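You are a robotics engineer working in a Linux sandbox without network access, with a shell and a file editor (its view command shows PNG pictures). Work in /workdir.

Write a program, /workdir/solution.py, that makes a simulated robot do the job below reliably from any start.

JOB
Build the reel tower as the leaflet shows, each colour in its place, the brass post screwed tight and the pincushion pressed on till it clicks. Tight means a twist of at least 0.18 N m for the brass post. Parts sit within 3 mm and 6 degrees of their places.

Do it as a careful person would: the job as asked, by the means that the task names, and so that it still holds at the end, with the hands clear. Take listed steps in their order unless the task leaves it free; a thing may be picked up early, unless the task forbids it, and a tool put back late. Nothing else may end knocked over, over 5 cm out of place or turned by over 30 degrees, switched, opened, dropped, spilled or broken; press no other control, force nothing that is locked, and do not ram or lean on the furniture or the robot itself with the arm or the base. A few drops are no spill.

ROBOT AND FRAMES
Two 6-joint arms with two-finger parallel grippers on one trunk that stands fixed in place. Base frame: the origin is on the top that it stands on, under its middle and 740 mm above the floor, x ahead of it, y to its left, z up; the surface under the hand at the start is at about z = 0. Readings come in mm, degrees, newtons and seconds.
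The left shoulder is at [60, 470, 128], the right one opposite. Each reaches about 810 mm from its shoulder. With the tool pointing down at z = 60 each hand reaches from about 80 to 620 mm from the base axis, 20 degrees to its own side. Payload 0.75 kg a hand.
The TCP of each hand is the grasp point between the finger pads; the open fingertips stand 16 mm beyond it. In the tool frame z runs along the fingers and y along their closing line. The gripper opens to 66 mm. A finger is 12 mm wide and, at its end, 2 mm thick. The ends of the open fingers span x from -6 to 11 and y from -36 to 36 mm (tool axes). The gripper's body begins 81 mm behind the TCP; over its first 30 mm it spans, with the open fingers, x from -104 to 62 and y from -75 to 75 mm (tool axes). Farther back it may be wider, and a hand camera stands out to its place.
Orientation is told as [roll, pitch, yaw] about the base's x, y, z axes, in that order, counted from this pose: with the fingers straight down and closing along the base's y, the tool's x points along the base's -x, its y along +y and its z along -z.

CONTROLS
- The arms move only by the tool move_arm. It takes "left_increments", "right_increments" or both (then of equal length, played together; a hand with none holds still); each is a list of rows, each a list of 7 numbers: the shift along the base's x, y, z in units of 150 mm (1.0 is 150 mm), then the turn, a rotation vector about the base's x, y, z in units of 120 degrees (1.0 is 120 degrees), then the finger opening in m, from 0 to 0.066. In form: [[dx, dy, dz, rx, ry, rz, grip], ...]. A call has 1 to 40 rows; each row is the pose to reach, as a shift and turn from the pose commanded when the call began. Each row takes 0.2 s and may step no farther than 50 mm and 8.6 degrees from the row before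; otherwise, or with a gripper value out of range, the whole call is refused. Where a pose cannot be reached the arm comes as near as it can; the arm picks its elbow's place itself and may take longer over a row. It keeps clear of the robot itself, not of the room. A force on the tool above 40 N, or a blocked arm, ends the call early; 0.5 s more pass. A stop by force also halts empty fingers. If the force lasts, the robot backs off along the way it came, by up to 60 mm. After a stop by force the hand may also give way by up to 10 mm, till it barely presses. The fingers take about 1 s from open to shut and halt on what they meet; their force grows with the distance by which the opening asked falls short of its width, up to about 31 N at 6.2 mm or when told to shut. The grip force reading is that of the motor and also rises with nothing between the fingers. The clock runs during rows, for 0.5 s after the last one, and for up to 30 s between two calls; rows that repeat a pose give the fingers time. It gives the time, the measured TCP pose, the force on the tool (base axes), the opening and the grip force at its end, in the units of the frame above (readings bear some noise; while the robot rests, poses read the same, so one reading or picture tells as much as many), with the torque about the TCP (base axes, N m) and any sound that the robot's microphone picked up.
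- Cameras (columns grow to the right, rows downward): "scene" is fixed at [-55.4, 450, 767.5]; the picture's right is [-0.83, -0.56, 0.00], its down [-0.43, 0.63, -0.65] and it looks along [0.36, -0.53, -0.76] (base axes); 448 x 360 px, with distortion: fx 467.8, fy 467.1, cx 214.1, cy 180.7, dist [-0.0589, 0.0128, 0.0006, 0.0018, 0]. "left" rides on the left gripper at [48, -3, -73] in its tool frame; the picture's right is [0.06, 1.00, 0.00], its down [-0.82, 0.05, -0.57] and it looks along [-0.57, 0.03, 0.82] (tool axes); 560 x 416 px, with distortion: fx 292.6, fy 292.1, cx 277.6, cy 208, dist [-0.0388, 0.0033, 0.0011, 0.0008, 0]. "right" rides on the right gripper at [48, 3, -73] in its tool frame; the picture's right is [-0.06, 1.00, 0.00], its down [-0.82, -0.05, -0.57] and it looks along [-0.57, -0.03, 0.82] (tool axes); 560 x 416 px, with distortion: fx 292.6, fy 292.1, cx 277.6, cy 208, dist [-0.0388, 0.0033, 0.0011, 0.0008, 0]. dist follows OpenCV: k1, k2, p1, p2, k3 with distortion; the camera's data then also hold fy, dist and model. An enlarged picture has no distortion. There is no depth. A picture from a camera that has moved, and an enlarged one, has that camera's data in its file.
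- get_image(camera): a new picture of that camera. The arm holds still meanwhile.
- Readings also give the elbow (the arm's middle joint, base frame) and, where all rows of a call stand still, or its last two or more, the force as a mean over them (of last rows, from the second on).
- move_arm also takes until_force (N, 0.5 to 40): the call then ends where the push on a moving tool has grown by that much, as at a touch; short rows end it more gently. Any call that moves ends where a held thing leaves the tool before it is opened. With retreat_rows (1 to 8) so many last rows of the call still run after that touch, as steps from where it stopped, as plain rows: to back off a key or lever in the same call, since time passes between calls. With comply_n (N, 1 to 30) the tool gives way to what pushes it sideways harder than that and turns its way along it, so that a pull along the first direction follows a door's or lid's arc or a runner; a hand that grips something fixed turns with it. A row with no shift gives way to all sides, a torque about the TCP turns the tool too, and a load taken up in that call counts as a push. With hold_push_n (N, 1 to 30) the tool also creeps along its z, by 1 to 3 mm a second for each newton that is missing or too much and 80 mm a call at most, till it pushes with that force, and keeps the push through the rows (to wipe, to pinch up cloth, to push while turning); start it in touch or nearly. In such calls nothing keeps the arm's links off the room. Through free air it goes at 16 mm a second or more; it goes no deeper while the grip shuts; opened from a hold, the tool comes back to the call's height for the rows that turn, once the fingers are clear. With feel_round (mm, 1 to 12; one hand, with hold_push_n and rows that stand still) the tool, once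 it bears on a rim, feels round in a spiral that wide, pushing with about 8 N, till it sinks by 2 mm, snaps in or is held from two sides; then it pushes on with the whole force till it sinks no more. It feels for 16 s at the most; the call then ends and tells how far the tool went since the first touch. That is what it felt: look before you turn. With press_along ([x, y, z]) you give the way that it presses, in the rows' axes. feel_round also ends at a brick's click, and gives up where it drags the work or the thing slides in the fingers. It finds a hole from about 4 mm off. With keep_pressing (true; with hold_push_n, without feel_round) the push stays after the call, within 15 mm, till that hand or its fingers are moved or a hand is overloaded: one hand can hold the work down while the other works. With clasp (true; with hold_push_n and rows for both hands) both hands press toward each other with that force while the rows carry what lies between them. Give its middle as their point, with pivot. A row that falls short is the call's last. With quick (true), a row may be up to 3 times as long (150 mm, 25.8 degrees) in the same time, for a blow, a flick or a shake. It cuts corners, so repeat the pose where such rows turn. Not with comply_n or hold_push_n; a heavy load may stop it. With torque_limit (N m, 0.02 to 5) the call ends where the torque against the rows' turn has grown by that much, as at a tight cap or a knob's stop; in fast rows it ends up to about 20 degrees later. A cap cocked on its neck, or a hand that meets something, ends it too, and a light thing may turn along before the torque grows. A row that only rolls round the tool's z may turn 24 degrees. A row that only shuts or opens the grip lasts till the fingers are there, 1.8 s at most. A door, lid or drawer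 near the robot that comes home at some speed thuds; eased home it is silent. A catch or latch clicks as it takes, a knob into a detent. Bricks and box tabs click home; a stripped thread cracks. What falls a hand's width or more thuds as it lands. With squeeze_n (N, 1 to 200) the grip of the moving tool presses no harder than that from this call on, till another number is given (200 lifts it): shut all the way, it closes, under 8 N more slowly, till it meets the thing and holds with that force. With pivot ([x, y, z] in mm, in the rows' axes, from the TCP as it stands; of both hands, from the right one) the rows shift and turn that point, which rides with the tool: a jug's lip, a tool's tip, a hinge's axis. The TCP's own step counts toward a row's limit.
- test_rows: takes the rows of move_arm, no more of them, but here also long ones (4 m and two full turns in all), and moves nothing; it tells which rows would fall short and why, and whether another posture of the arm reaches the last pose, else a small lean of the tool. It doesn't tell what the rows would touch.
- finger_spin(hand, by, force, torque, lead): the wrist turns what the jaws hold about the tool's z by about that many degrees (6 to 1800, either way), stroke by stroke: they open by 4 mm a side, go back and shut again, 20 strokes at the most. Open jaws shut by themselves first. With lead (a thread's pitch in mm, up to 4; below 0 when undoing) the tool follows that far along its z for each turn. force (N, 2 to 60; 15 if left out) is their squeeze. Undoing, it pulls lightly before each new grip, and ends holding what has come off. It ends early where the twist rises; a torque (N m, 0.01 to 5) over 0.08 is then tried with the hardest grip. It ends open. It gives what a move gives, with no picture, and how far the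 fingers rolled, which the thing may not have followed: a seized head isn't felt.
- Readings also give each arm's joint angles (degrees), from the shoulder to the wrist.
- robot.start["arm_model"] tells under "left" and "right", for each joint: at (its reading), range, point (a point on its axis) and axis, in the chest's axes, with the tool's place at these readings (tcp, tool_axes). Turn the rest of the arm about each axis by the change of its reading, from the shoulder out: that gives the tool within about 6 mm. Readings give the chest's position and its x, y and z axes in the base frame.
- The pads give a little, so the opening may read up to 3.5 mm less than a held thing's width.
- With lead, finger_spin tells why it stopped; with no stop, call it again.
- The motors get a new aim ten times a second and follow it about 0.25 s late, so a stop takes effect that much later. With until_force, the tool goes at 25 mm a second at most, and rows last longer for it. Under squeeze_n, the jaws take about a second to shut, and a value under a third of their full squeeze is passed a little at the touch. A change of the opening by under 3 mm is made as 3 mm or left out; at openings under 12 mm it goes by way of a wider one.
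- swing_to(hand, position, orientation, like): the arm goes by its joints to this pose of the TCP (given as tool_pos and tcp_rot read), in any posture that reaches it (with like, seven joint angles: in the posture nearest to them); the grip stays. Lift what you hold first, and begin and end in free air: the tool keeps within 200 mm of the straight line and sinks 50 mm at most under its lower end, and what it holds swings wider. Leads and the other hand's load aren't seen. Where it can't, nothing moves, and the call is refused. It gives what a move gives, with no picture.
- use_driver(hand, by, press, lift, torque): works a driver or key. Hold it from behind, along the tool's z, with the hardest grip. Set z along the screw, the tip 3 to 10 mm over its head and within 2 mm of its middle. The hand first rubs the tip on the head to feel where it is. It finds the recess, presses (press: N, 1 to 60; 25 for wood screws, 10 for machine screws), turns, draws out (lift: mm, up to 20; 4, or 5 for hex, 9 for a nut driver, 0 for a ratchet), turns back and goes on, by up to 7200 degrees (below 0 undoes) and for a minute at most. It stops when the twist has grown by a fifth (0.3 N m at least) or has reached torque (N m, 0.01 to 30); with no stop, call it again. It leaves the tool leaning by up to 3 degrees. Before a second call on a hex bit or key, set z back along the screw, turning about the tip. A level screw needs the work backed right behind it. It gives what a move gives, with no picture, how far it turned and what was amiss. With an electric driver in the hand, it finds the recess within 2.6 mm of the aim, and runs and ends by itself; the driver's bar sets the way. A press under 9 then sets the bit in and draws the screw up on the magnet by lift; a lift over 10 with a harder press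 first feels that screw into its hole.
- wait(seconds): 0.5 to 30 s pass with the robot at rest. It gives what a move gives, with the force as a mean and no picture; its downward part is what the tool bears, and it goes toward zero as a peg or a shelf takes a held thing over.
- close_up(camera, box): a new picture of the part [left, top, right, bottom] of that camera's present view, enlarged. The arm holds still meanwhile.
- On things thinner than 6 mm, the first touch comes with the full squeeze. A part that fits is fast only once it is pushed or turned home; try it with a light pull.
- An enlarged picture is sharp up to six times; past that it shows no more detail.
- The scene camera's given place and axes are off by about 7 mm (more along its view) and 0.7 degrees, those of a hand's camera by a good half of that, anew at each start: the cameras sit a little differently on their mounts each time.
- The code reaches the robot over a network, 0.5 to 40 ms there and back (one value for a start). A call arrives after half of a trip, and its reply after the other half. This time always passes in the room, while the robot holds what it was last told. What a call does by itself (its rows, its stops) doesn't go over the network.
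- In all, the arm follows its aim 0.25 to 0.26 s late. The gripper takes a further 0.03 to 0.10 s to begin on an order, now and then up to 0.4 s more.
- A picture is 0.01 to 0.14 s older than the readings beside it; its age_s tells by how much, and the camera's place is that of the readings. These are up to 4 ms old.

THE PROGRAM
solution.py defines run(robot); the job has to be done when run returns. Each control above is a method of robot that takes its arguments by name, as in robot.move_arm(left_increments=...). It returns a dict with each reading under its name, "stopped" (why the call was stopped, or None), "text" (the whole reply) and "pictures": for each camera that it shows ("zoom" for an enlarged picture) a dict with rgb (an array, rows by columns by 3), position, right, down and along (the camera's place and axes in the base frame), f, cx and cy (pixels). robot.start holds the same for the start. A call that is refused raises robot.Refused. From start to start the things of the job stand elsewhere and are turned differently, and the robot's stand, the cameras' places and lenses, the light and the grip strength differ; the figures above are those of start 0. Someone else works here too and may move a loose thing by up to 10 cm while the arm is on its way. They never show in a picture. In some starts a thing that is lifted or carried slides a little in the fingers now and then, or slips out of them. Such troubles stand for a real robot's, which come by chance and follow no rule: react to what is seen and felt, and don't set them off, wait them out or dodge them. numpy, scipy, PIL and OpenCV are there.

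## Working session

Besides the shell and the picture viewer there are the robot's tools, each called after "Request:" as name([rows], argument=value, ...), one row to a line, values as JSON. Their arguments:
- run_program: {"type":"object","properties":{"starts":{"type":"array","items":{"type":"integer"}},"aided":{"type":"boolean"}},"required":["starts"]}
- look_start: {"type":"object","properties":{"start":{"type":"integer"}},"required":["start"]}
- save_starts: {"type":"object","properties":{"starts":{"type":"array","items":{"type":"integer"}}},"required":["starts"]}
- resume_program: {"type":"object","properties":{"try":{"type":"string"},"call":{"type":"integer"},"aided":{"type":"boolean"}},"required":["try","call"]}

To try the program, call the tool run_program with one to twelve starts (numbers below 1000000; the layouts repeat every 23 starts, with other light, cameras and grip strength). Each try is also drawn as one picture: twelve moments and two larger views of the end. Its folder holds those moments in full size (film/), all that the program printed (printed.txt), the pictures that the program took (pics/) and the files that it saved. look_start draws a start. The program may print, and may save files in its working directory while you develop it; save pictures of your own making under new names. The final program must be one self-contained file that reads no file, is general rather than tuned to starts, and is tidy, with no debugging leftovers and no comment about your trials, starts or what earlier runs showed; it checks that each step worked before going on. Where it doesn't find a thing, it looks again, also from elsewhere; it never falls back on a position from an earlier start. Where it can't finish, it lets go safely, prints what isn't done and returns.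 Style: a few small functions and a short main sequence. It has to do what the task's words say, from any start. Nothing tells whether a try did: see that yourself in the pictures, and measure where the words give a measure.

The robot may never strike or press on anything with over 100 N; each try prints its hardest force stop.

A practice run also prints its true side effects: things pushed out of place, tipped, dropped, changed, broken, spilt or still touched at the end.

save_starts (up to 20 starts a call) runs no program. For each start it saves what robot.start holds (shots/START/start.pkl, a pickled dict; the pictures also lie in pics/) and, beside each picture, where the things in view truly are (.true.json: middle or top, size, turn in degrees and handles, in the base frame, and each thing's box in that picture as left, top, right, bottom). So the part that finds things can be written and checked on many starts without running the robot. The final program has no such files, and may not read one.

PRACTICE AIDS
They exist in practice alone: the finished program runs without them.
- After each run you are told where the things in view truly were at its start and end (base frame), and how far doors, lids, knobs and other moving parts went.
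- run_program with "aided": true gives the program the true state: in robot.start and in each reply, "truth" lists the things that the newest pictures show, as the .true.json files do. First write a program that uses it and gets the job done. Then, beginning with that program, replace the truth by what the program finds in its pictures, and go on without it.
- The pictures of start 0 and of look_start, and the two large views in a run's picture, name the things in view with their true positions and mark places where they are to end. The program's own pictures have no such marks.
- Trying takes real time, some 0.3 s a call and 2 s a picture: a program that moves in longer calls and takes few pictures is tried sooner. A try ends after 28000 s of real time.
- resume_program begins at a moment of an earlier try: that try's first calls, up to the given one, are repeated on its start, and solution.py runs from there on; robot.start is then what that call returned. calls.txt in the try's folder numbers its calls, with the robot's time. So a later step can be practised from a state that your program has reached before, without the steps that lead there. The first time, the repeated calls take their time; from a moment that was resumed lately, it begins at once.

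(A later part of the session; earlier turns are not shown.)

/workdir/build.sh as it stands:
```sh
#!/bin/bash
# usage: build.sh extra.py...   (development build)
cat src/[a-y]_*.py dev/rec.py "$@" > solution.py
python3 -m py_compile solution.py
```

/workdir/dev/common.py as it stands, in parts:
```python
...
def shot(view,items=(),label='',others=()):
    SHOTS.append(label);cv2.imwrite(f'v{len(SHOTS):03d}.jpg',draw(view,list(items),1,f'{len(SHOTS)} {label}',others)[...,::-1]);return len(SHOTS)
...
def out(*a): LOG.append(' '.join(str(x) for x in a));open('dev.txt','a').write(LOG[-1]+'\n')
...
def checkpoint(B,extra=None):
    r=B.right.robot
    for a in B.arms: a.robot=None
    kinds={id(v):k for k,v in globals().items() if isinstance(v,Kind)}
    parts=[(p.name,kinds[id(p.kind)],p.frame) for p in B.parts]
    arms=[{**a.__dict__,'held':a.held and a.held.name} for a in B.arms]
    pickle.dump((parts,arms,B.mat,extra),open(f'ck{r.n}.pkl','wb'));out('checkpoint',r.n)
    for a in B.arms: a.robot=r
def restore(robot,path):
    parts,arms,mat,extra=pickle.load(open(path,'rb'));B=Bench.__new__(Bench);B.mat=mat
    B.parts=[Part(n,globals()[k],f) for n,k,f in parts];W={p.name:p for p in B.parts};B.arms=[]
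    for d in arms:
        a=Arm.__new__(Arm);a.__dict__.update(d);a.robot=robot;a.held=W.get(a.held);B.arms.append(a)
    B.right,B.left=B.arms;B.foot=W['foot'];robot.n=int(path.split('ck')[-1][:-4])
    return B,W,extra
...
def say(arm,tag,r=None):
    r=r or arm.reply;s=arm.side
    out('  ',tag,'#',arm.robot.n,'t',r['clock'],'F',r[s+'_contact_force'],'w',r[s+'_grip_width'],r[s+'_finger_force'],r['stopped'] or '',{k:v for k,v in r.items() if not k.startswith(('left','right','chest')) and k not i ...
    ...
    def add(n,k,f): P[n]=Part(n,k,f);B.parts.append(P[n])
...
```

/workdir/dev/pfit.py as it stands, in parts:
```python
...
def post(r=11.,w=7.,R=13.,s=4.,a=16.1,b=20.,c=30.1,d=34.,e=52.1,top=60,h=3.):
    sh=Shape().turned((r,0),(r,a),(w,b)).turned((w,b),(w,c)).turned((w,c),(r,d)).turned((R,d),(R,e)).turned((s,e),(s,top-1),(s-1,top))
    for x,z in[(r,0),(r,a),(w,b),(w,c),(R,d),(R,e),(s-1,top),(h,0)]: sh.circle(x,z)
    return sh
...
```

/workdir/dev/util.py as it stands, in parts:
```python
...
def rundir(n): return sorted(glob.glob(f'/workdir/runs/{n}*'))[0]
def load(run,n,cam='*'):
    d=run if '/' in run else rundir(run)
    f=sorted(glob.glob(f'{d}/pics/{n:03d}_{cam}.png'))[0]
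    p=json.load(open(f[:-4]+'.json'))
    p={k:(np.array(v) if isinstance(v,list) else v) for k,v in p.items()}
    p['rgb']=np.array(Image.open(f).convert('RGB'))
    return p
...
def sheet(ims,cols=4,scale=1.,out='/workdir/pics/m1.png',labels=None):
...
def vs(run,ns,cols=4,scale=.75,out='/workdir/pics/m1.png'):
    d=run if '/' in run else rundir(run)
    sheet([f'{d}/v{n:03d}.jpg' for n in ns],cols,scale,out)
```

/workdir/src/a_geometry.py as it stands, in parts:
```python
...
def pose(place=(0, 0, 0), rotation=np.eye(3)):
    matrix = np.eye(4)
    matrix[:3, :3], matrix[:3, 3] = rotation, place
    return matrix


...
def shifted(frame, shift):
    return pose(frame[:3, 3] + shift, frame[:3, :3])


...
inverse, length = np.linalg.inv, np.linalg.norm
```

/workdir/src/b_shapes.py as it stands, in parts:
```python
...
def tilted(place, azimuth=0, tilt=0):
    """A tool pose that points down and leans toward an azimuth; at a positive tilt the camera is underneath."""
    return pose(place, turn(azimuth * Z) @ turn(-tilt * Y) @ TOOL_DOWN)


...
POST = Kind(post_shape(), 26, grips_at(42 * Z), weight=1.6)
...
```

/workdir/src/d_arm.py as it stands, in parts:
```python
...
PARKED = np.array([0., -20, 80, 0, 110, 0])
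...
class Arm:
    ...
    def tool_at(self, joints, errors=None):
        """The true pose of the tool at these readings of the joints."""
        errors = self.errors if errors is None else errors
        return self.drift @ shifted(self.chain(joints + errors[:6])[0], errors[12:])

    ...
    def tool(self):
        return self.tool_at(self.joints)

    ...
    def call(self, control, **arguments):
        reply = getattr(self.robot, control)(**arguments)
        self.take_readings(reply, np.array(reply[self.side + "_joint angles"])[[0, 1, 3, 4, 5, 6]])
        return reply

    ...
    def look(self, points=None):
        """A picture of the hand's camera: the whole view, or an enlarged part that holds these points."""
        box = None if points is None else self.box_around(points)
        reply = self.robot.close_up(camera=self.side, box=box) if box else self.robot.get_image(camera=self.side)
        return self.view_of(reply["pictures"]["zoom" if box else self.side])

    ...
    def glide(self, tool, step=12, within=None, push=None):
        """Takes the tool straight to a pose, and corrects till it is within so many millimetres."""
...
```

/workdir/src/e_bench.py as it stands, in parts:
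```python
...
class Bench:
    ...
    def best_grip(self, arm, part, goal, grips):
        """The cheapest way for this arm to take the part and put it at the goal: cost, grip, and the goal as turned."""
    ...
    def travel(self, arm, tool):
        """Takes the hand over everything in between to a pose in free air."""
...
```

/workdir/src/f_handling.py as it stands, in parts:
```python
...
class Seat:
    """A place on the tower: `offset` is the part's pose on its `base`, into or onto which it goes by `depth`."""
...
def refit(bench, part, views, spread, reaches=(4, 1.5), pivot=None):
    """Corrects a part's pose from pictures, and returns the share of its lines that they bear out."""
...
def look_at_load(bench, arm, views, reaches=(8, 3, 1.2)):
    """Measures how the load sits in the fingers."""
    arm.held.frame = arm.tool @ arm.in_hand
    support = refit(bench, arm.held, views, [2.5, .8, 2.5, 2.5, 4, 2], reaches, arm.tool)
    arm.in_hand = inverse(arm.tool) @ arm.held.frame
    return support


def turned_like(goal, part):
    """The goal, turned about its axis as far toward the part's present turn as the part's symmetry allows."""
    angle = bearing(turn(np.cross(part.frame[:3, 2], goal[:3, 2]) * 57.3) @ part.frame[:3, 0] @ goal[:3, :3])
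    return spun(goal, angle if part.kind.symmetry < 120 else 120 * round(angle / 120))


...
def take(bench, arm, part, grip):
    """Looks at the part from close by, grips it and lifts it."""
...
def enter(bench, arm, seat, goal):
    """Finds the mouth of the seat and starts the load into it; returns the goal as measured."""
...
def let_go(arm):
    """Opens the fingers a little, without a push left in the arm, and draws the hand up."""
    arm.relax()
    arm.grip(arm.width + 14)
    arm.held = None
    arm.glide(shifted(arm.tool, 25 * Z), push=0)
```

```bash
cd /workdir && cat dev/common.py dev/exp5.py dev/util.py dev/off.py dev/rec.py; tail -60 runs/013_start0/dev.txt
```

```text
np.set_printoptions(precision=2,suppress=True,linewidth=200)
def look_pose(arm,P,dist,azim,elev,off=18,want=0):
    d=heading(azim)*np.cos(np.radians(elev))+Z*np.sin(np.radians(elev))
    best=None
    for roll in range(0,360,15):
        right=turn(-d*roll)@heading(azim+90)
        C=pose(P+dist*d,axes(-d,np.cross(-d,right))@turn(-off*X))
        T=C@inverse(arm.mount());q=arm.joints_for(T)
        if q is None: continue
        c=abs(q[3])/2+abs(q[5])/4+abs((roll+180)%360-180)/2+max(0,T[2,2]+.5)*300
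        if best is None or c<best[0]: best=(c,q,T)
    return best
def goto(arm,T,h=230):
    t=arm.tool
    if t[2,3]<h-5: arm.glide(shifted(t,Z*(h-t[2,3])),30)
    up=shifted(T,Z*max(0,h-T[2,3]));q=arm.joints_for(up)
    arm.follow(arm.joint_path(arm.joints,q))
    if T[2,3]<h: arm.glide(T,30)
SHOTS=[]
def draw(view,items,s=1,label='',others=()):
    im=cv2.resize(view.rgb.clip(0,255).astype('u1'),None,fx=s,fy=s,interpolation=cv2.INTER_CUBIC)
    for k,(shape,frame) in enumerate(items):
        sc=EdgeScan(view,shape,frame,1,list(others)+items[:k]+items[k+1:])
        ok=(sc.strength*(abs(sc.place)*sc.step<max(.25*sc.scale,.8))).max(1)>.25 if len(sc.pixels) else []
        for p,k in zip(sc.pixels,ok): cv2.circle(im,tuple(((p*s+(s-1)/2)*16).round().astype(int).tolist()),18,(0,255,0) if k else (255,0,255),-1,cv2.LINE_AA,4)
    cv2.putText(im,label,(3,16),0,.55,(0,255,255),2)
    return im
def shot(view,items=(),label='',others=()):
    SHOTS.append(label);cv2.imwrite(f'v{len(SHOTS):03d}.jpg',draw(view,list(items),1,f'{len(SHOTS)} {label}',others)[...,::-1]);return len(SHOTS)
LOG=[];FOLLOWS=[]
def out(*a): LOG.append(' '.join(str(x) for x in a));open('dev.txt','a').write(LOG[-1]+'\n')
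def note(what,*a):
    if what=='follow':
        arm,q,d,free=a;FOLLOWS.append((arm.side,q,d,free,arm.joints.copy(),arm.give.copy(),arm.robot.n))
    elif what=='line_up': out('    line',a[0],round(a[1],1))
    elif what=='refit':
        part,views,others,before,s=a
        out(f'   v{shot(views[-1],[(part.kind.shape,part.frame)],part.name,others)}',part.name,f'{s:.2f}',difference(before,part.frame).round(1))
    elif what=='say': say(*a)
    elif what=='look': out('   v',shot(a[0].look(a[1]),[],a[2]))
    else: out(what,*a)
def checkpoint(B,extra=None):
    r=B.right.robot
    for a in B.arms: a.robot=None
    kinds={id(v):k for k,v in globals().items() if isinstance(v,Kind)}
    parts=[(p.name,kinds[id(p.kind)],p.frame) for p in B.parts]
    arms=[{**a.__dict__,'held':a.held and a.held.name} for a in B.arms]
    pickle.dump((parts,arms,B.mat,extra),open(f'ck{r.n}.pkl','wb'));out('checkpoint',r.n)
    for a in B.arms: a.robot=r
def restore(robot,path):
    parts,arms,mat,extra=pickle.load(open(path,'rb'));B=Bench.__new__(Bench);B.mat=mat
    B.parts=[Part(n,globals()[k],f) for n,k,f in parts];W={p.name:p for p in B.parts};B.arms=[]
    for d in arms:
        a=Arm.__new__(Arm);a.__dict__.update(d);a.robot=robot;a.held=W.get(a.held);B.arms.append(a)
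    B.right,B.left=B.arms;B.foot=W['foot'];robot.n=int(path.split('ck')[-1][:-4])
    return B,W,extra
def calib(arm,F,specs):
    for az,el,d in specs:
        r=look_pose(arm,F[:3,3],d,az,el)
        if r is None: continue
        goto(arm,r[2],170);v=arm.look(moved(F,ring(100,0)))
        T,s=fit(FOOT.shape,F,[v],[10,10,8,3,3,3],(25,8,3,1.5));out('cal',difference(F,T),s)
        if s>.8: arm.sightings.append((arm.joints,inverse(v.frame)@T));arm.calibrate(F)
    out(arm.errors)
def say(arm,tag,r=None):
    r=r or arm.reply;s=arm.side
    out('  ',tag,'#',arm.robot.n,'t',r['clock'],'F',r[s+'_contact_force'],'w',r[s+'_grip_width'],r[s+'_finger_force'],r['stopped'] or '',{k:v for k,v in r.items() if not k.startswith(('left','right','chest')) and k not in('clock','text','pictures','stopped','truth')} or '')
def start0(B):
    P={}
    def add(n,k,f): P[n]=Part(n,k,f);B.parts.append(P[n])
    add('foot',FOOT,pose([300,-120,33.]));add('rack',RACK,pose([282.5,128,9.]))
    for i,h in enumerate(RACK_HOLES): add(f'peg{i}',PEG,pose(h+[282.5,128,9]))
    for n,p in dict(red=(428,-194),yellow=(483,-383),green=(189,34),blue=(190,-312),purple=(356,-478),pink=(253,-505),white=(427,-338)).items(): add(n,REEL,pose([*p,9]))
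    add('orange',REEL,pose([158,-146.2,13],axes(-heading(2),heading(92))))
    add('column',COLUMN,pose([414,-98,9],turn(Z*-29)));add('tier',TIER,pose([489,185,9],turn(Z*-85)))
    add('post',POST,pose([421.4,-227.2,20],axes(-heading(136)+.052*Z,heading(46))));add('cushion',CUSHION,pose([307,-411,9]))
    B.foot=P['foot'];B.mat=np.array([[175,-520],[500,280]])
    return P
def run(robot):
    robot=Rec(robot)
    try: body(robot)
    finally: robot.save();pickle.dump(FOLLOWS,open('follows.pkl','wb'))
def fit_part(B,part,seat,arms=None,grips=None):
    plans=[(*B.best_grip(arm,part,seat.frame,grips or part.kind.grips),arm) for arm in arms or B.arms]
    c,grip,goal,arm=min(plans,key=lambda p:p[0])
    out('==',part.name,arm.side,round(c,1),None if grip is None else (round(angle_between(grip[:3,2],-Z)*np.sign(.01-grip[2,0])),arm.joints_for(part.frame@grip).round(),arm.joints_for(goal@grip).round()))
    for o in B.arms:
        if o is not arm and abs(o.joints-PARKED).max()>10: B.travel(o,o.tool_at(PARKED))
    take(B,arm,part,grip)
    goal=enter(B,arm,seat,goal);push_home(arm,goal);let_go(arm);part.frame=goal
    t=arm.tool;arm.glide(shifted(t,-25*t[:3,2]))
    refit(B,part,[arm.look(part.corners)],[1,1,3,1.5,1.5,3],(6,2,1));checkpoint(B)
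def body(robot):
    B=Bench(robot);a,b=B.arms;W=start0(B)
    for arm in(a,b): arm.follow(arm.joint_path(arm.joints,PARKED))
    F=W['foot'].frame
    calib(a,F,[(-120,75,230),(-120,55,230),(-170,65,230),(-70,65,230),(180,85,260),(-90,85,200),(60,80,260)]);B.travel(a,a.tool_at(PARKED))
    calib(b,F,[(110,45,230),(140,50,280),(80,50,280),(100,55,340),(125,45,220)])
    checkpoint(B)
    pegs={4:'peg3',3:'peg2',0:'peg7',2:'peg6',1:'peg1'}
    for h,n in pegs.items(): fit_part(B,W[n],Seat(B.foot,pose(FOOT_HOLES[h]-14*Z),14))
    for h,n in enumerate(['yellow','orange','red','blue','green']): fit_part(B,W[n],Seat(W[pegs[h]],pose(14*Z),48))
    fit_part(B,W['column'],Seat(B.foot,pose(-13*Z),13))
    fit_part(B,W['tier'],Seat(W['column'],pose(88*Z),13.5,13.5))
    for o in B.arms: B.travel(o,o.tool_at(PARKED))
import json,glob,pickle,numpy as np,cv2
from PIL import Image
np.set_printoptions(precision=2,suppress=True,linewidth=200)
def rundir(n): return sorted(glob.glob(f'/workdir/runs/{n}*'))[0]
def load(run,n,cam='*'):
    d=run if '/' in run else rundir(run)
    f=sorted(glob.glob(f'{d}/pics/{n:03d}_{cam}.png'))[0]
    p=json.load(open(f[:-4]+'.json'))
    p={k:(np.array(v) if isinstance(v,list) else v) for k,v in p.items()}
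    p['rgb']=np.array(Image.open(f).convert('RGB'))
    return p
def rectify(pic,z,x0,x1,y0,y1,s):
    # top view, x up, y left
    xs=np.arange(x1,x0,-1/s);ys=np.arange(y1,y0,-1/s)
    X,Y=np.meshgrid(xs,ys,indexing='ij')
    P=np.stack([X,Y,np.full_like(X,z)],-1)-pic['position']
    d=P@pic['along'];a=P@pic['right']/d;b=P@pic['down']/d
    if 'dist' in pic:
        k1,k2,p1,p2,k3=pic['dist'];r=a*a+b*b;g=1+k1*r+k2*r*r
        a,b=a*g+2*p1*a*b+p2*(r+2*a*a),b*g+p1*(r+2*b*b)+2*p2*a*b
    u=pic['cx']+pic['f']*a;v=pic['cy']+pic.get('fy',pic['f'])*b
    return cv2.remap(pic['rgb'],u.astype('f4'),v.astype('f4'),cv2.INTER_CUBIC)
def loadlog(run):
    d=run if '/' in run else rundir(run)
    log=pickle.load(open(d+'/log.pkl','rb'))
    fs=[f for f in sorted(glob.glob(d+'/pics/*.png'),key=lambda f:int(f.split('/')[-1].split('_')[0])) if not f.split('/')[-1].startswith('000')]
    k=0;state=log[0]['res']
    for l in log[1:]:
        if 'right_tool_pos' in l['res']: state=l['res']
        l['state']=state
        if l['name'] in('get_image','close_up'):
            l['file']=fs[k];k+=1
    return log
def picof(l):
    p=dict(list(l['res']['pictures'].values())[0]);p['rgb']=np.array(Image.open(l['file']).convert('RGB'));return p
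def sheet(ims,cols=4,scale=1.,out='/workdir/pics/m1.png',labels=None):
    from PIL import ImageDraw
    ims=[Image.open(i).convert('RGB') if isinstance(i,str) else Image.fromarray(np.clip(i,0,255).astype('u1')) for i in ims]
    ims=[i.resize((int(i.width*scale),int(i.height*scale)),Image.LANCZOS) for i in ims]
    w=max(i.width for i in ims);h=max(i.height for i in ims)
    M=Image.new('RGB',(w*cols,h*((len(ims)+cols-1)//cols)))
    for k,i in enumerate(ims):
        if labels: ImageDraw.Draw(i).text((3,3),str(labels[k]),fill=(0,255,0),font_size=14)
        M.paste(i,((k%cols)*w,(k//cols)*h))
    M.save(out)
def vs(run,ns,cols=4,scale=.75,out='/workdir/pics/m1.png'):
    d=run if '/' in run else rundir(run)
    sheet([f'{d}/v{n:03d}.jpg' for n in ns],cols,scale,out)
"""offline helpers on top of src"""
import sys,glob,os; sys.path.insert(0,'/workdir/dev')
exec(''.join(open(f).read() for f in sorted(glob.glob('/workdir/src/[a-y]_*.py'))))
from util import *
def fake(log,d):
    class R: start=dict(log[0]['res'])
    R.start['pictures']={c:dict(p,rgb=np.array(Image.open(f'{d}/pics/000_{c}.png').convert('RGB'))) for c,p in R.start['pictures'].items()}
    return R
def viewof(arm,l):
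    arm.take_readings(l['state'],np.array(l['state'][arm.side+'_joint angles'])[[0,1,3,4,5,6]])
    return arm.view_of(picof(l))
def draw(view,items,s=1):
    im=cv2.resize(view.rgb.clip(0,255).astype('u1'),None,fx=s,fy=s,interpolation=cv2.INTER_CUBIC)
    for shape,frame in items:
        sc=EdgeScan(view,shape,frame,1)
        ok=(sc.strength*(abs(sc.place)*sc.step<max(.25*sc.scale,.8))).max(1)>.25 if len(sc.pixels) else []
        for p,k in zip(sc.pixels,ok): cv2.circle(im,tuple(((p*s+(s-1)/2)*16).round().astype(int).tolist()),18,(0,255,0) if k else (255,0,255),-1,cv2.LINE_AA,4)
    return im
def plane(view,O,U,V,ur,vr,s,grid=5):
    a,b=np.meshgrid(np.arange(*ur,1/s),np.arange(*vr,1/s)[::-1])
    im=view.colours(view.project(O+a[...,None]*U+b[...,None]*V)).clip(0,255).astype('u1');H,W=a.shape
    for u in range(int(np.ceil(ur[0]/grid))*grid,int(ur[1]),grid):
        for v in range(int(np.ceil(vr[0]/grid))*grid,int(vr[1]),grid):
            c=(int(round((u-ur[0])*s)),int(round(H-1-(v-vr[0])*s)))
            cv2.circle(im,c,2 if u%10==0 and v%10==0 else 1,(255,0,0) if u==0 or v==0 else (0,255,255),-1)
            if u==0 and v%10==0: cv2.putText(im,str(v),(0,c[1]+4),0,.45,(0,255,0))
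    return im
import pickle, time as _time
class Rec:
    """development wrapper: logs every call"""
    def __init__(s,robot):
        s.r=robot; s.start=robot.start; s.Refused=robot.Refused; s.log=[]; s.n=0
        s.log.append(dict(n=0,name='start',args={},res=s._strip(robot.start)))
    def _strip(s,res):
        o={k:v for k,v in res.items() if k not in('pictures','text')}
        o['text']=res.get('text','')
        o['pictures']={c:{a:b for a,b in p.items() if a!='rgb'} for c,p in res.get('pictures',{}).items()}
        return o
    def __getattr__(s,name):
        f=getattr(s.r,name)
        def call(**kw):
            s.n+=1
            t=_time.time()
            res=f(**kw)
            s.log.append(dict(n=s.n,name=name,args=kw,res=s._strip(res),dt=_time.time()-t))
            return res
        return call
    def save(s):
        pickle.dump(s.log,open('log.pkl','wb'))
   v46 red 0.94 [-1.   0.   0.   0.2  0.4 -0.2]
   v47 peg6 0.86 [ 0.4  1.   0.  -1.3  0.2  0. ]
    line [-0.89 -0.2 ] 3.3
    line [0.48 0.75] 2.6
    line [0.38 0.55] 2.7
   push 0 sunk 5.8 off [-0.6 -0.8 -5.8] # 230 t 350.9 F [-1.6, -3.7, 0.1] w 24.5 31.1  
   home 0 left 1.0 # 231 t 352.8 F [-0.2, 0.4, 12.7] w 24.5 31.1  
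   v48 red 0.96 [ 0.7  0.1  1.3  0.4 -0.3  0. ]
checkpoint 236
== blue right 0.2 (0, array([ 50., -16., 145.,   2.,  50.,   5.]), array([ 59.,  10., 110.,   2.,  61.,  -1.]))
   v49 blue 0.96 [-0.1  0.9 -1.9  0.1 -0.2  0. ]
   gripped # 240 t 362.6 F [1.5, 0.9, 5.0] w 24.2 31.3  
   v50 foot 0.95 [-1.2  0.6 -1.  -0.1  0.  -0. ]
   v51 blue 0.96 [-0.  -0.4 -0.1 -0.   0.1  0.1]
   v52 peg2 0.90 [ 0.4 -0.1 -0.1  0.8 -0.6  0. ]
    line [-0.4   0.23] 4.2
   push 0 sunk 5.5 off [ 0.  -0.2 -5.5] # 246 t 368.6 F [-1.4, -1.5, 0.8] w 24.2 31.1  
   home 0 left 0.5 # 247 t 370.6 F [-1.1, -0.4, 13.0] w 24.2 31.1  
   v53 blue 0.95 [-0.3  0.3  0.5  0.1 -0.2  0. ]
checkpoint 252
== green right 0.5 (0, array([ 76.,  38.,  68.,   2.,  73., -15.]), array([ 47.,  12., 106.,   3.,  60.,   0.]))
   v54 green 0.95 [ 0.5  1.  -1.9  0.1 -0.2  0. ]
   gripped # 256 t 381.1 F [-1.5, -1.8, 4.3] w 24.7 30.8  
   v55 foot 0.98 [ 0.   0.  -1.5 -0.1 -0.1 -0.2]
   v56 green 0.92 [-0.7  0.3  0.3  0.1  0.1 -0.1]
   v57 peg3 0.86 [ 0.4  0.5  0.  -1.3 -0.4  0. ]
    line [-0.12  0.37] 4.7
   push 0 sunk 5.3 off [-0.4 -0.9 -5.3] # 262 t 387.5 F [-1.9, -2.6, -0.2] w 24.7 31.3  
   home 0 left 0.2 # 263 t 389.5 F [-1.3, -0.1, 10.4] w 24.7 31.1  
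   v58 green 0.97 [ 0.3  0.9  0.5 -0.1  0.1  0. ]
checkpoint 268
== column right 0.3 (0, array([46., 34., 64.,  2., 81., 15.]), array([55., 16., 92.,  2., 72., -5.]))
   v59 column 0.78 [ 0.8 -0.3 -2.4 -0.1 -0.  -0.5]
   gripped # 272 t 399.2 F [0.4, -0.5, 5.4] w 26.2 31.0  
   v60 foot 1.00 [-0.   0.8 -1.4 -0.  -0.  -0. ]
   v61 column 0.70 [-0.1 -0.1 -0.3 -0.2 -0.2 -0.7]
   v62 foot 0.99 [-0.1  0.1 -0.   0.   0.   0. ]
    line [0.37 0.34] 5.0
   push 0 sunk 5.1 off [-0.8 -0.9 -5.1] # 278 t 405.3 F [-1.1, -1.8, 0.1] w 26.2 31.2  
   home 0 left -1.2 # 279 t 406.3 F [4.1, 6.1, -0.8] w 26.2 30.8  
   v63 column 0.81 [ 0.   0.7 -1.1 -0.  -0.1 -0.1]
checkpoint 284
== tier left 5.7 (24, array([  23.,   51.,   51.,   19.,   92., -127.]), array([70., 37., 58., -5., 62.,  8.]))
   v64 tier 0.97 [-1.1 -1.4  0.9  0.4 -0.2  0.9]
   gripped # 290 t 423.5 F [6.6, -3.4, 0.0] w 29.5 30.4  
   v65 foot 0.96 [-0.2 -1.1 -0.1 -0.1  0.   0. ]
   v66 tier 0.93 [ 0.5 -0.3 -0.4  0.2 -0.3 -0.8]
   v67 column 0.70 [ 0.1 -0.4 -0.1  0.6  0.2 -0.3]
    line [0.44 0.53] 3.8
   push 0 sunk 1.8 off [ 0.  -1.3 -1.8] # 298 t 434.8 F [-3.2, 9.1, 2.4] w 29.5 31.4  
   push 8 sunk 2.0 off [ 0.1 -1.4 -2. ] # 299 t 436.0 F [-2.1, 5.9, 5.1] w 29.5 31.0  
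   v 68
   v69 foot 1.00 [ 0.   0.1  0.2 -0.   0.  -0. ]
   v70 tier 0.97 [ 0.  -0.   0.2 -0.4 -0.2  0. ]
   v71 column 0.69 [ 0.  -0.3 -0.1 -0.2  0.  -0.3]
    line [-0.02  0.39] 3.5
   push 0 sunk 6.5 off [ 0.5 -0.3 -6.5] # 307 t 442.3 F [-0.6, 2.6, 0.0] w 29.5 31.1  
   home 0 left -1.1 # 308 t 443.2 F [3.4, -11.0, 0.8] w 29.5 31.0  
   v72 tier 0.83 [-0.2 -0.2 -0.2 -0.5 -0.2 -0.1]
checkpoint 313
```

```bash
cd /workdir && python3 -c "
import sys; sys.path.insert(0,'dev')
from util import *
vs('013',[63,64,66,67,68,70,71,72])
" && ls runs/013_start0 | head -50; ls runs/013_start0/film; ls runs
```

```text
calls.txt
ck115.pkl
ck146.pkl
ck162.pkl
ck179.pkl
ck196.pkl
ck217.pkl
ck236.pkl
ck252.pkl
ck268.pkl
ck284.pkl
ck313.pkl
ck59.pkl
ck81.pkl
dev.txt
film
film.png
follows.pkl
log.pkl
pics
printed.txt
solution.py
v001.jpg
v002.jpg
v003.jpg
v004.jpg
v005.jpg
v006.jpg
v007.jpg
v008.jpg
v009.jpg
v010.jpg
v011.jpg
v012.jpg
v013.jpg
v014.jpg
v015.jpg
v016.jpg
v017.jpg
v018.jpg
v019.jpg
v020.jpg
v021.jpg
v022.jpg
v023.jpg
v024.jpg
v025.jpg
v026.jpg
v027.jpg
v028.jpg
00_0s.png
01_23s.png
02_46s.png
03_76s.png
04_102s.png
05_132s.png
06_161s.png
07_200s.png
08_255s.png
09_320s.png
10_378s.png
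11_454s.png
002_start1
004_start0
005_start0
006_start0
007_start0
007_start1
007_start2
007_start3
008_start3
009_start0
010_start0
011_start0
012_start0
013_start0
```

View /workdir/pics/m1.png

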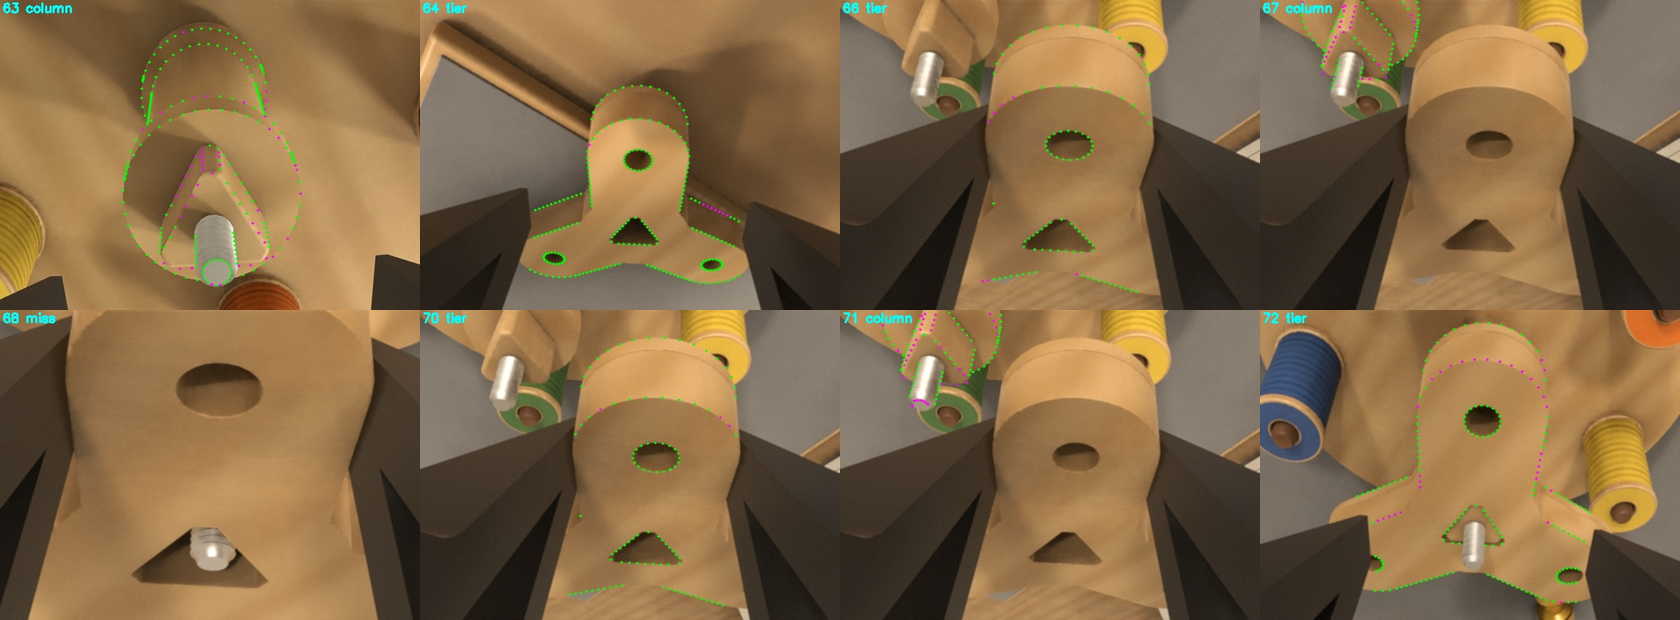

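View /workdir/runs/013_start0/film/11_454s.png

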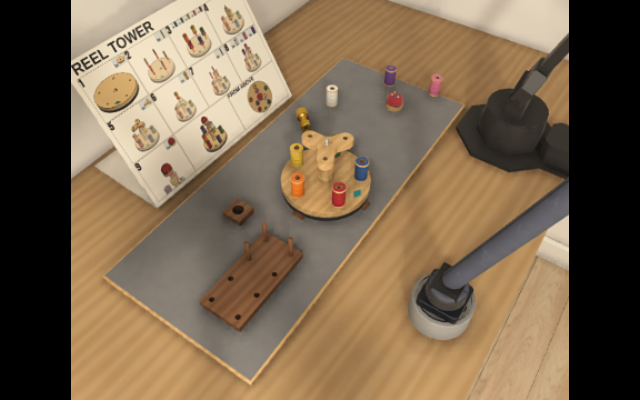

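```bash
cd /workdir && ls shots/0 shots/0/pics; python3 -c "
import json
d=json.load(open('shots/0/pics/000_scene.true.json'))
print(type(d)); 
for t in (d if isinstance(d,list) else d['things'] if 'things' in d else d.items()): print(t)
" | cut -c1-330; cat runs/013_start0/printed.txt | tail -50 | cut -c1-400
```

```text
shots/0:
pics
start.pkl

shots/0/pics:
000_left.json
000_left.png
000_left.true.json
000_right.json
000_right.png
000_right.true.json
000_scene.json
000_scene.png
000_scene.true.json
<class 'dict'>
{'name': 'reel peg', 'centre': [255.0, 200.0, 40.0], 'size': [8.0, 8.0, 62.0], 'yaw': -90.0, 'tilt': 0, 'foot_top_z': [9.0, 71.0], 'box': [145, 270, 153, 287]}
{'name': 'silk reel', 'centre': [428.0, -194.0, 31.0], 'size': [26.0, 26.0, 44.0], 'yaw': -130.0, 'tilt': 0, 'foot_top_z': [9.0, 53.0], 'box': [194, 108, 206, 129]}
{'name': 'reel peg', 'centre': [255.0, 152.0, 40.0], 'size': [8.0, 8.0, 62.0], 'yaw': -90.0, 'tilt': 0, 'foot_top_z': [9.0, 71.0], 'box': [163, 250, 170, 268]}
{'name': 'silk reel', 'centre': [136.0, -147.0, 13.0], 'size': [26.0, 26.0, 44.0], 'yaw': -88.0, 'tilt': 90, 'foot_top_z': [-3.0, 29.0], 'box': [290, 182, 315, 202]}
{'name': 'reel peg', 'centre': [255.0, 104.0, 40.0], 'size': [8.0, 8.0, 62.0], 'yaw': -90.0, 'tilt': 0, 'foot_top_z': [9.0, 71.0], 'box': [180, 231, 185, 249]}
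{'name': 'silk reel', 'centre': [483.0, -383.0, 31.0], 'size': [26.0, 26.0, 44.0], 'yaw': 60.0, 'tilt': 0, 'foot_top_z': [9.0, 53.0], 'box': [221, 60, 231, 80]}
{'name': 'reel peg', 'centre': [255.0, 56.0, 40.0], 'size': [8.0, 8.0, 62.0], 'yaw': -90.0, 'tilt': 0, 'foot_top_z': [9.0, 71.0], 'box': [195, 213, 200, 231]}
{'name': 'silk reel', 'centre': [189.0, 34.0, 31.0], 'size': [26.0, 26.0, 44.0], 'yaw': 8.0, 'tilt': 0, 'foot_top_z': [9.0, 53.0], 'box': [226, 223, 241, 248]}
{'name': 'reel peg', 'centre': [310.0, 200.0, 40.0], 'size': [8.0, 8.0, 62.0], 'yaw': -90.0, 'tilt': 0, 'foot_top_z': [9.0, 71.0], 'box': [120, 254, 129, 272]}
{'name': 'silk reel', 'centre': [190.0, -312.0, 31.0], 'size': [26.0, 26.0, 44.0], 'yaw': -91.0, 'tilt': 0, 'foot_top_z': [9.0, 53.0], 'box': [309, 118, 324, 141]}
{'name': 'reel peg', 'centre': [310.0, 152.0, 40.0], 'size': [8.0, 8.0, 62.0], 'yaw': -90.0, 'tilt': 0, 'foot_top_z': [9.0, 71.0], 'box': [138, 235, 146, 253]}
{'name': 'silk reel', 'centre': [356.0, -478.0, 31.0], 'size': [26.0, 26.0, 44.0], 'yaw': 115.0, 'tilt': 0, 'foot_top_z': [9.0, 53.0], 'box': [281, 59, 293, 78]}
{'name': 'reel peg', 'centre': [310.0, 104.0, 40.0], 'size': [8.0, 8.0, 62.0], 'yaw': -90.0, 'tilt': 0, 'foot_top_z': [9.0, 71.0], 'box': [155, 217, 162, 235]}
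{'name': 'silk reel', 'centre': [253.0, -505.0, 31.0], 'size': [26.0, 26.0, 44.0], 'yaw': -154.0, 'tilt': 0, 'foot_top_z': [9.0, 53.0], 'box': [321, 66, 335, 87]}
{'name': 'reel peg', 'centre': [310.0, 56.0, 40.0], 'size': [8.0, 8.0, 62.0], 'yaw': -90.0, 'tilt': 0, 'foot_top_z': [9.0, 71.0], 'box': [171, 200, 177, 218]}
{'name': 'silk reel', 'centre': [427.0, -338.0, 31.0], 'size': [26.0, 26.0, 44.0], 'yaw': -175.0, 'tilt': 0, 'foot_top_z': [9.0, 53.0], 'box': [230, 76, 241, 97]}
```

```bash
cd /workdir && python3 -c "
import json,glob
d=json.load(open('shots/0/pics/000_scene.true.json'))
print(d.keys())
names=set()
for s in range(23):
    T={}
    for f in glob.glob(f'shots/{s}/pics/*.true.json'):
        d=json.load(open(f))
        for t in d['things']:
            names.add(t['name']);T[(t['name'],tuple(t.get('centre',[])))]=t
    print(s,[ (t['name'][:6],t.get('centre'),t.get('tilt')) for t in T.values() if 'reel' not in t['name'] or t.get('tilt')])
print(names)
" | cut -c1-420; cat runs/013_start0/calls.txt | tail -8; head -c 1500 runs/013_start0/printed.txt
```

```text
dict_keys(['time_s', 'things'])
0 [('silk r', [136.0, -147.0, 13.0], 90)]
1 [('silk r', [275.0, -458.0, 13.0], 90)]
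2 [('tower ', [417.0, -72.0, 67.0], 0), ('upper ', [311.0, 279.0, 14.0], 11)]
3 []
4 []
5 [('silk r', [372.0, -546.0, 13.0], 90), ('silk r', [136.0, -232.0, 13.0], 90), ('tower ', [445.0, 30.0, 67.0], 0)]
6 []
7 [('silk r', [299.0, -484.0, 13.0], 90), ('tower ', [424.0, -188.0, 67.0], 0)]
8 []
9 [('silk r', [128.0, -302.0, 13.0], 90), ('tower ', [436.0, 115.0, 67.0], 0)]
10 [('tower ', [492.0, 104.0, 67.0], 0)]
11 [('silk r', [369.0, -438.0, 13.0], 90)]
12 [('tower ', [494.0, 13.0, 67.0], 0)]
13 [('tower ', [423.0, -261.0, 67.0], 0), ('upper ', [413.0, 224.0, 16.0], 0), ('brass ', [468.0, -45.0, 22.0], 87)]
14 []
15 [('silk r', [134.0, -283.0, 13.0], 90), ('silk r', [130.0, -215.0, 13.0], 90), ('tower ', [454.0, -3.0, 67.0], 0), ('upper ', [418.0, 259.0, 16.0], 0)]
16 [('silk r', [355.0, -544.0, 13.0], 90), ('tower ', [491.0, -180.0, 67.0], 0)]
17 []
18 [('silk r', [287.0, -442.0, 13.0], 90), ('silk r', [183.0, -443.0, 13.0], 90)]
19 []
20 [('silk r', [141.0, -32.0, 13.0], 90)]
21 []
22 [('silk r', [323.0, -549.0, 13.0], 90), ('silk r', [140.0, -173.0, 13.0], 90), ('tower ', [475.0, -167.0, 67.0], 0)]
{'silk reel', 'brass post', 'reel peg', 'upper tier', 'tower column'}
309 443.9 s move_arm
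310 444.9 s move_arm
311 446.2 s move_arm
312 447.5 s move_arm
313 447.5 s close_up
314 448.9 s move_arm
315 453.5 s move_arm
316 454.3 s move_arm
```

```bash
cd /workdir && python3 -c "
import sys; sys.path.insert(0,'dev')
from util import *
sheet([f'shots/{s}/pics/000_scene.png' for s in range(12)],4,1.0,labels=list(range(12)))
"; ls pics | head -30; ls
```

```text
m1.png
m2.png
__pycache__
build.sh
dev
m.py
montage.py
pics
runs
shots
solution.py
src
start0
```

View /workdir/pics/m1.png

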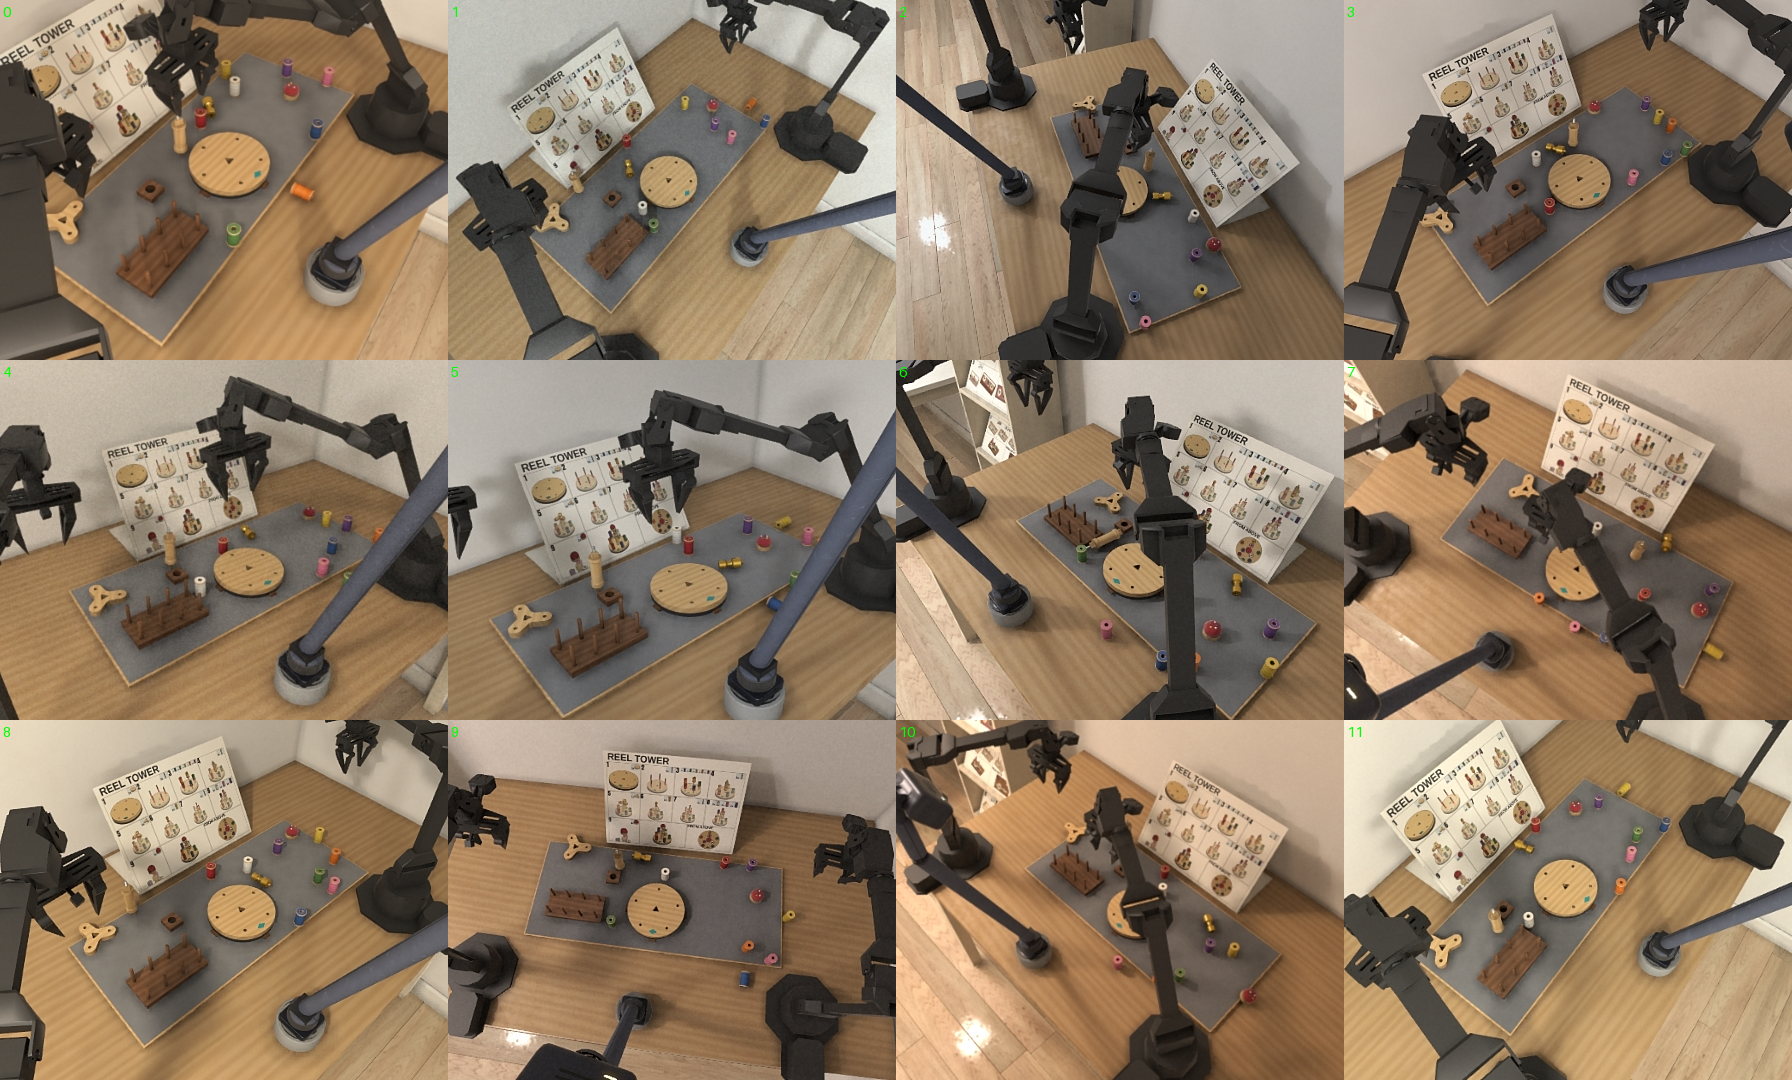

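```bash
cd /workdir && cat > dev/exp6.py <<'EOF'
def park_others(B,arm):
    for o in B.arms:
        if o is not arm and abs(o.joints-PARKED).max()>10: B.travel(o,o.tool_at(PARKED))
def body(robot):
    B,W,_=restore(robot,'/workdir/runs/013_start0/ck313.pkl');a,b=B.arms;post=W['post']
    spot=pose([400,-260,9.])
    c,grip,goal=B.best_grip(a,post,spot,POST.grips);out(c,grip,goal)
    park_others(B,a)
    take(B,a,post,grip)
    B.travel(a,shifted(goal,20*Z)@inverse(a.in_hand))
    post.frame=a.tool@a.in_hand
    out(look_at_load(B,a,[a.look(post.corners)]))
    goal=turned_like(goal,post)
    a.glide(shifted(goal,5*Z)@inverse(a.in_hand),within=2)
    a.glide(shifted(goal,-1*Z)@inverse(a.in_hand),push=2);say(a,'down');out((a.tool@a.in_hand)[:3,3])
    let_go(a);post.frame=goal
    t=a.tool;a.glide(shifted(t,-25*t[:3,2]))
    refit(B,post,[a.look(post.corners)],[3,3,1,1,1,3],(6,2,1));checkpoint(B)
    seat=Seat(W['column'],pose(102*Z),13)
    c,grip,goal=B.best_grip(a,post,seat.frame,[tilted(43*Z)@inverse(pose([0,0,4]))]);out(c,grip,goal)
    take(B,a,post,grip)
    seat2=Seat(W['column'],pose(-85*Z),200)
    goal=enter(B,a,seat2,shifted(goal,-187*Z))
    checkpoint(B)
    shot(a.look());
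    r=a.call('finger_spin',hand='right',by=720,force=15,torque=.25,lead=1.0);say(a,'spin');out(r['text'],a.tool)
    shot(a.look());
EOF
./build.sh dev/common.py dev/exp6.py
```

```text
(no output)
```

Request:
resume_program(try="013_start0", call=313)

```text
start 0: the program ran to its end; ended at 541 s after 32 calls; force stops 0; side effects: none; picture: runs/014_start0/film.png
truly, at the start (base frame, mm): reel peg middle [255.0, 200.0, 40.0], turned -90.0 degrees; silk reel middle [428.0, -194.0, 31.0], turned -130.0 degrees; reel peg middle [255.0, 152.0, 40.0], turned -90.0 degrees; silk reel middle [136.0, -147.0, 13.0], turned -88.0 degrees; reel peg middle [255.0, 104.0, 40.0], turned -90.0 degrees; silk reel middle [483.0, -383.0, 31.0], turned 60.0 degrees; reel peg middle [255.0, 56.0, 40.0], turned -90.0 degrees; silk reel middle [189.0, 34.0, 31.0], turned 8.0 degrees; reel peg middle [310.0, 200.0, 40.0], turned -90.0 degrees; silk reel middle [190.0, -312.0, 31.0], turned -91.0 degrees; reel peg middle [310.0, 152.0, 40.0], turned -90.0 degrees; silk reel middle [356.0, -478.0, 31.0], turned 115.0 degrees; reel peg middle [310.0, 104.0, 40.0], turned -90.0 degrees; silk reel middle [253.0, -505.0, 31.0], turned -154.0 degrees; reel peg middle [310.0, 56.0, 40.0], turned -90.0 degrees; silk reel middle [427.0, -338.0, 31.0], turned -175.0 degrees
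truly, at the end (base frame, mm): reel peg middle [321.0, -183.0, 50.0], turned 98.0 degrees; silk reel middle [247.0, -80.0, 55.0], turned -130.0 degrees; silk reel middle [321.0, -57.0, 55.0], turned 30.0 degrees; silk reel middle [367.0, -119.0, 55.0], turned 76.0 degrees; reel peg middle [255.0, 56.0, 40.0], turned -90.0 degrees; silk reel middle [321.0, -183.0, 55.0], turned -35.0 degrees; reel peg middle [367.0, -120.0, 50.0], turned 29.0 degrees; silk reel middle [246.0, -158.0, 55.0], turned -76.0 degrees; reel peg middle [246.0, -81.0, 50.0], turned -124.0 degrees; silk reel middle [356.0, -478.0, 31.0], turned 115.0 degrees; reel peg middle [310.0, 104.0, 40.0], turned -90.0 degrees; silk reel middle [253.0, -505.0, 31.0], turned -154.0 degrees; reel peg middle [310.0, 56.0, 40.0], turned -90.0 degrees; tower column middle [300.0, -120.0, 78.0], turned 28.0 degrees; upper tier middle [309.0, -120.0, 115.0], turned -93.0 degrees; brass post middle [300.0, -120.0, 154.0], turned 6.0 degrees
```

```bash
cd /workdir && cat runs/014_start0/dev.txt; ls runs/014_start0; python3 -c "
import sys; sys.path.insert(0,'dev')
from util import *
n=len(glob.glob(rundir('014')+'/v*.jpg'))
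vs('014',range(1,n+1))
"
```

```text
11.052730074725588 [[-0.72  0.    0.69 -4.09]
 [ 0.    1.    0.    0.  ]
 [-0.69  0.   -0.72 50.56]
 [ 0.    0.    0.    1.  ]] [[  -0.87   -0.5     0.    400.  ]
 [   0.5    -0.87    0.   -260.  ]
 [   0.      0.      1.      9.  ]
 [   0.      0.      0.      1.  ]]
   v1 post 0.92 [-1.7 -0.4 -2.9 -0.2 -0.2 -0.5]
   gripped # 320 t 460.2 F [-7.2, -2.2, 1.0] w 25.0 31.0  
   v2 post 0.88 [-0.9  0.1 -0.4  0.8  0.9  0.1]
0.88
   down # 326 t 471.0 F [2.3, 0.5, 2.4] w 24.7 31.1  
[ 399.17 -260.01    7.9 ]
   v3 post 0.87 [ 0.3 -0.7 -1.2  0.  -0.6 -0. ]
checkpoint 331
0.25932608928545553 [[ 0.5   0.87  0.    0.  ]
 [ 0.87 -0.5   0.    0.  ]
 [ 0.    0.   -1.   47.  ]
 [ 0.    0.    0.    1.  ]] [[  -1.     -0.01    0.    300.82]
 [   0.01   -1.     -0.01 -121.51]
 [   0.     -0.01    1.    121.1 ]
 [   0.      0.      0.      1.  ]]
   v4 post 0.83 [ 2.3 -0.1 -1.8 -0.   0.6 -0. ]
   gripped # 336 t 484.3 F [0.9, 0.1, 4.4] w 24.7 31.5  
   v5 foot 1.00 [-0.3  0.5 -0.6  0.   0.  -0. ]
   v6 post 0.94 [-0.1  0.1 -0.1 -0.3 -0.4  0. ]
   v7 column 0.92 [-0.1  0.1  0.  -0.5 -0.1 -0. ]
    line [-0.42 -0.2 ] 4.7
   push 0 sunk 4.5 off [ 0.2  0.5 -4.5] # 342 t 490.2 F [-0.6, -0.3, 1.2] w 24.7 30.8  
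checkpoint 342
   spin # 344 t 540.4 F [-1.1, -2.5, -0.6] w 39.4 0.2  {'fingers rolled': 720.0, 'strokes': 6}
clock: 540.4
left_tool_pos: [310.6, 471.6, 385.3]
left_tcp_rot: [0.1, -10.6, 0.0]
left_contact_force: [0.5, 0.8, -0.3]
left_mean force: [0.24, 0.16, 0.01]
left_wrist_torque: [-0.05, -0.01, 0.02]
left_grip_width: 43.4
left_finger_force: 0.1
left_joint angles: [-0.4, -19.8, 0.0, 79.5, 0.0, 109.7, -0.4]
left_elbow: [15.1, 470.1, 430.9]
right_tool_pos: [298.1, -114.4, 172.3]
right_tcp_rot: [2.4, 0.5, 61.9]
right_contact_force: [-1.1, -2.5, -0.6]
right_mean force: [-1.81, -2.98, -1.12]
right_wrist_torque: [0.01, -0.06, -0.01]
right_grip_width: 39.4
right_finger_force: 0.2
right_joint angles: [55.1, 14.4, 0.0, 81.7, 2.3, 84.7, -7.0]
right_elbow: [136.0, -361.1, 404.1]
chest position: [-0.0, 0.2, 128.0]
chest axes: [[1.0, 0.0, 0.0], [0.0, 1.0, 0.0], [0.0, 0.0, 1.0]]
fingers rolled: 720.0
strokes: 6 [[  -0.47   -0.88   -0.02  300.85]
 [  -0.88    0.47   -0.02 -117.66]
 [   0.03    0.01   -1.    172.47]
 [   0.      0.      0.      1.  ]]
calls.txt
ck331.pkl
ck342.pkl
dev.txt
film
film.png
follows.pkl
log.pkl
pics
printed.txt
solution.py
v001.jpg
v002.jpg
v003.jpg
v004.jpg
v005.jpg
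v006.jpg
v007.jpg
v008.jpg
v009.jpg
```

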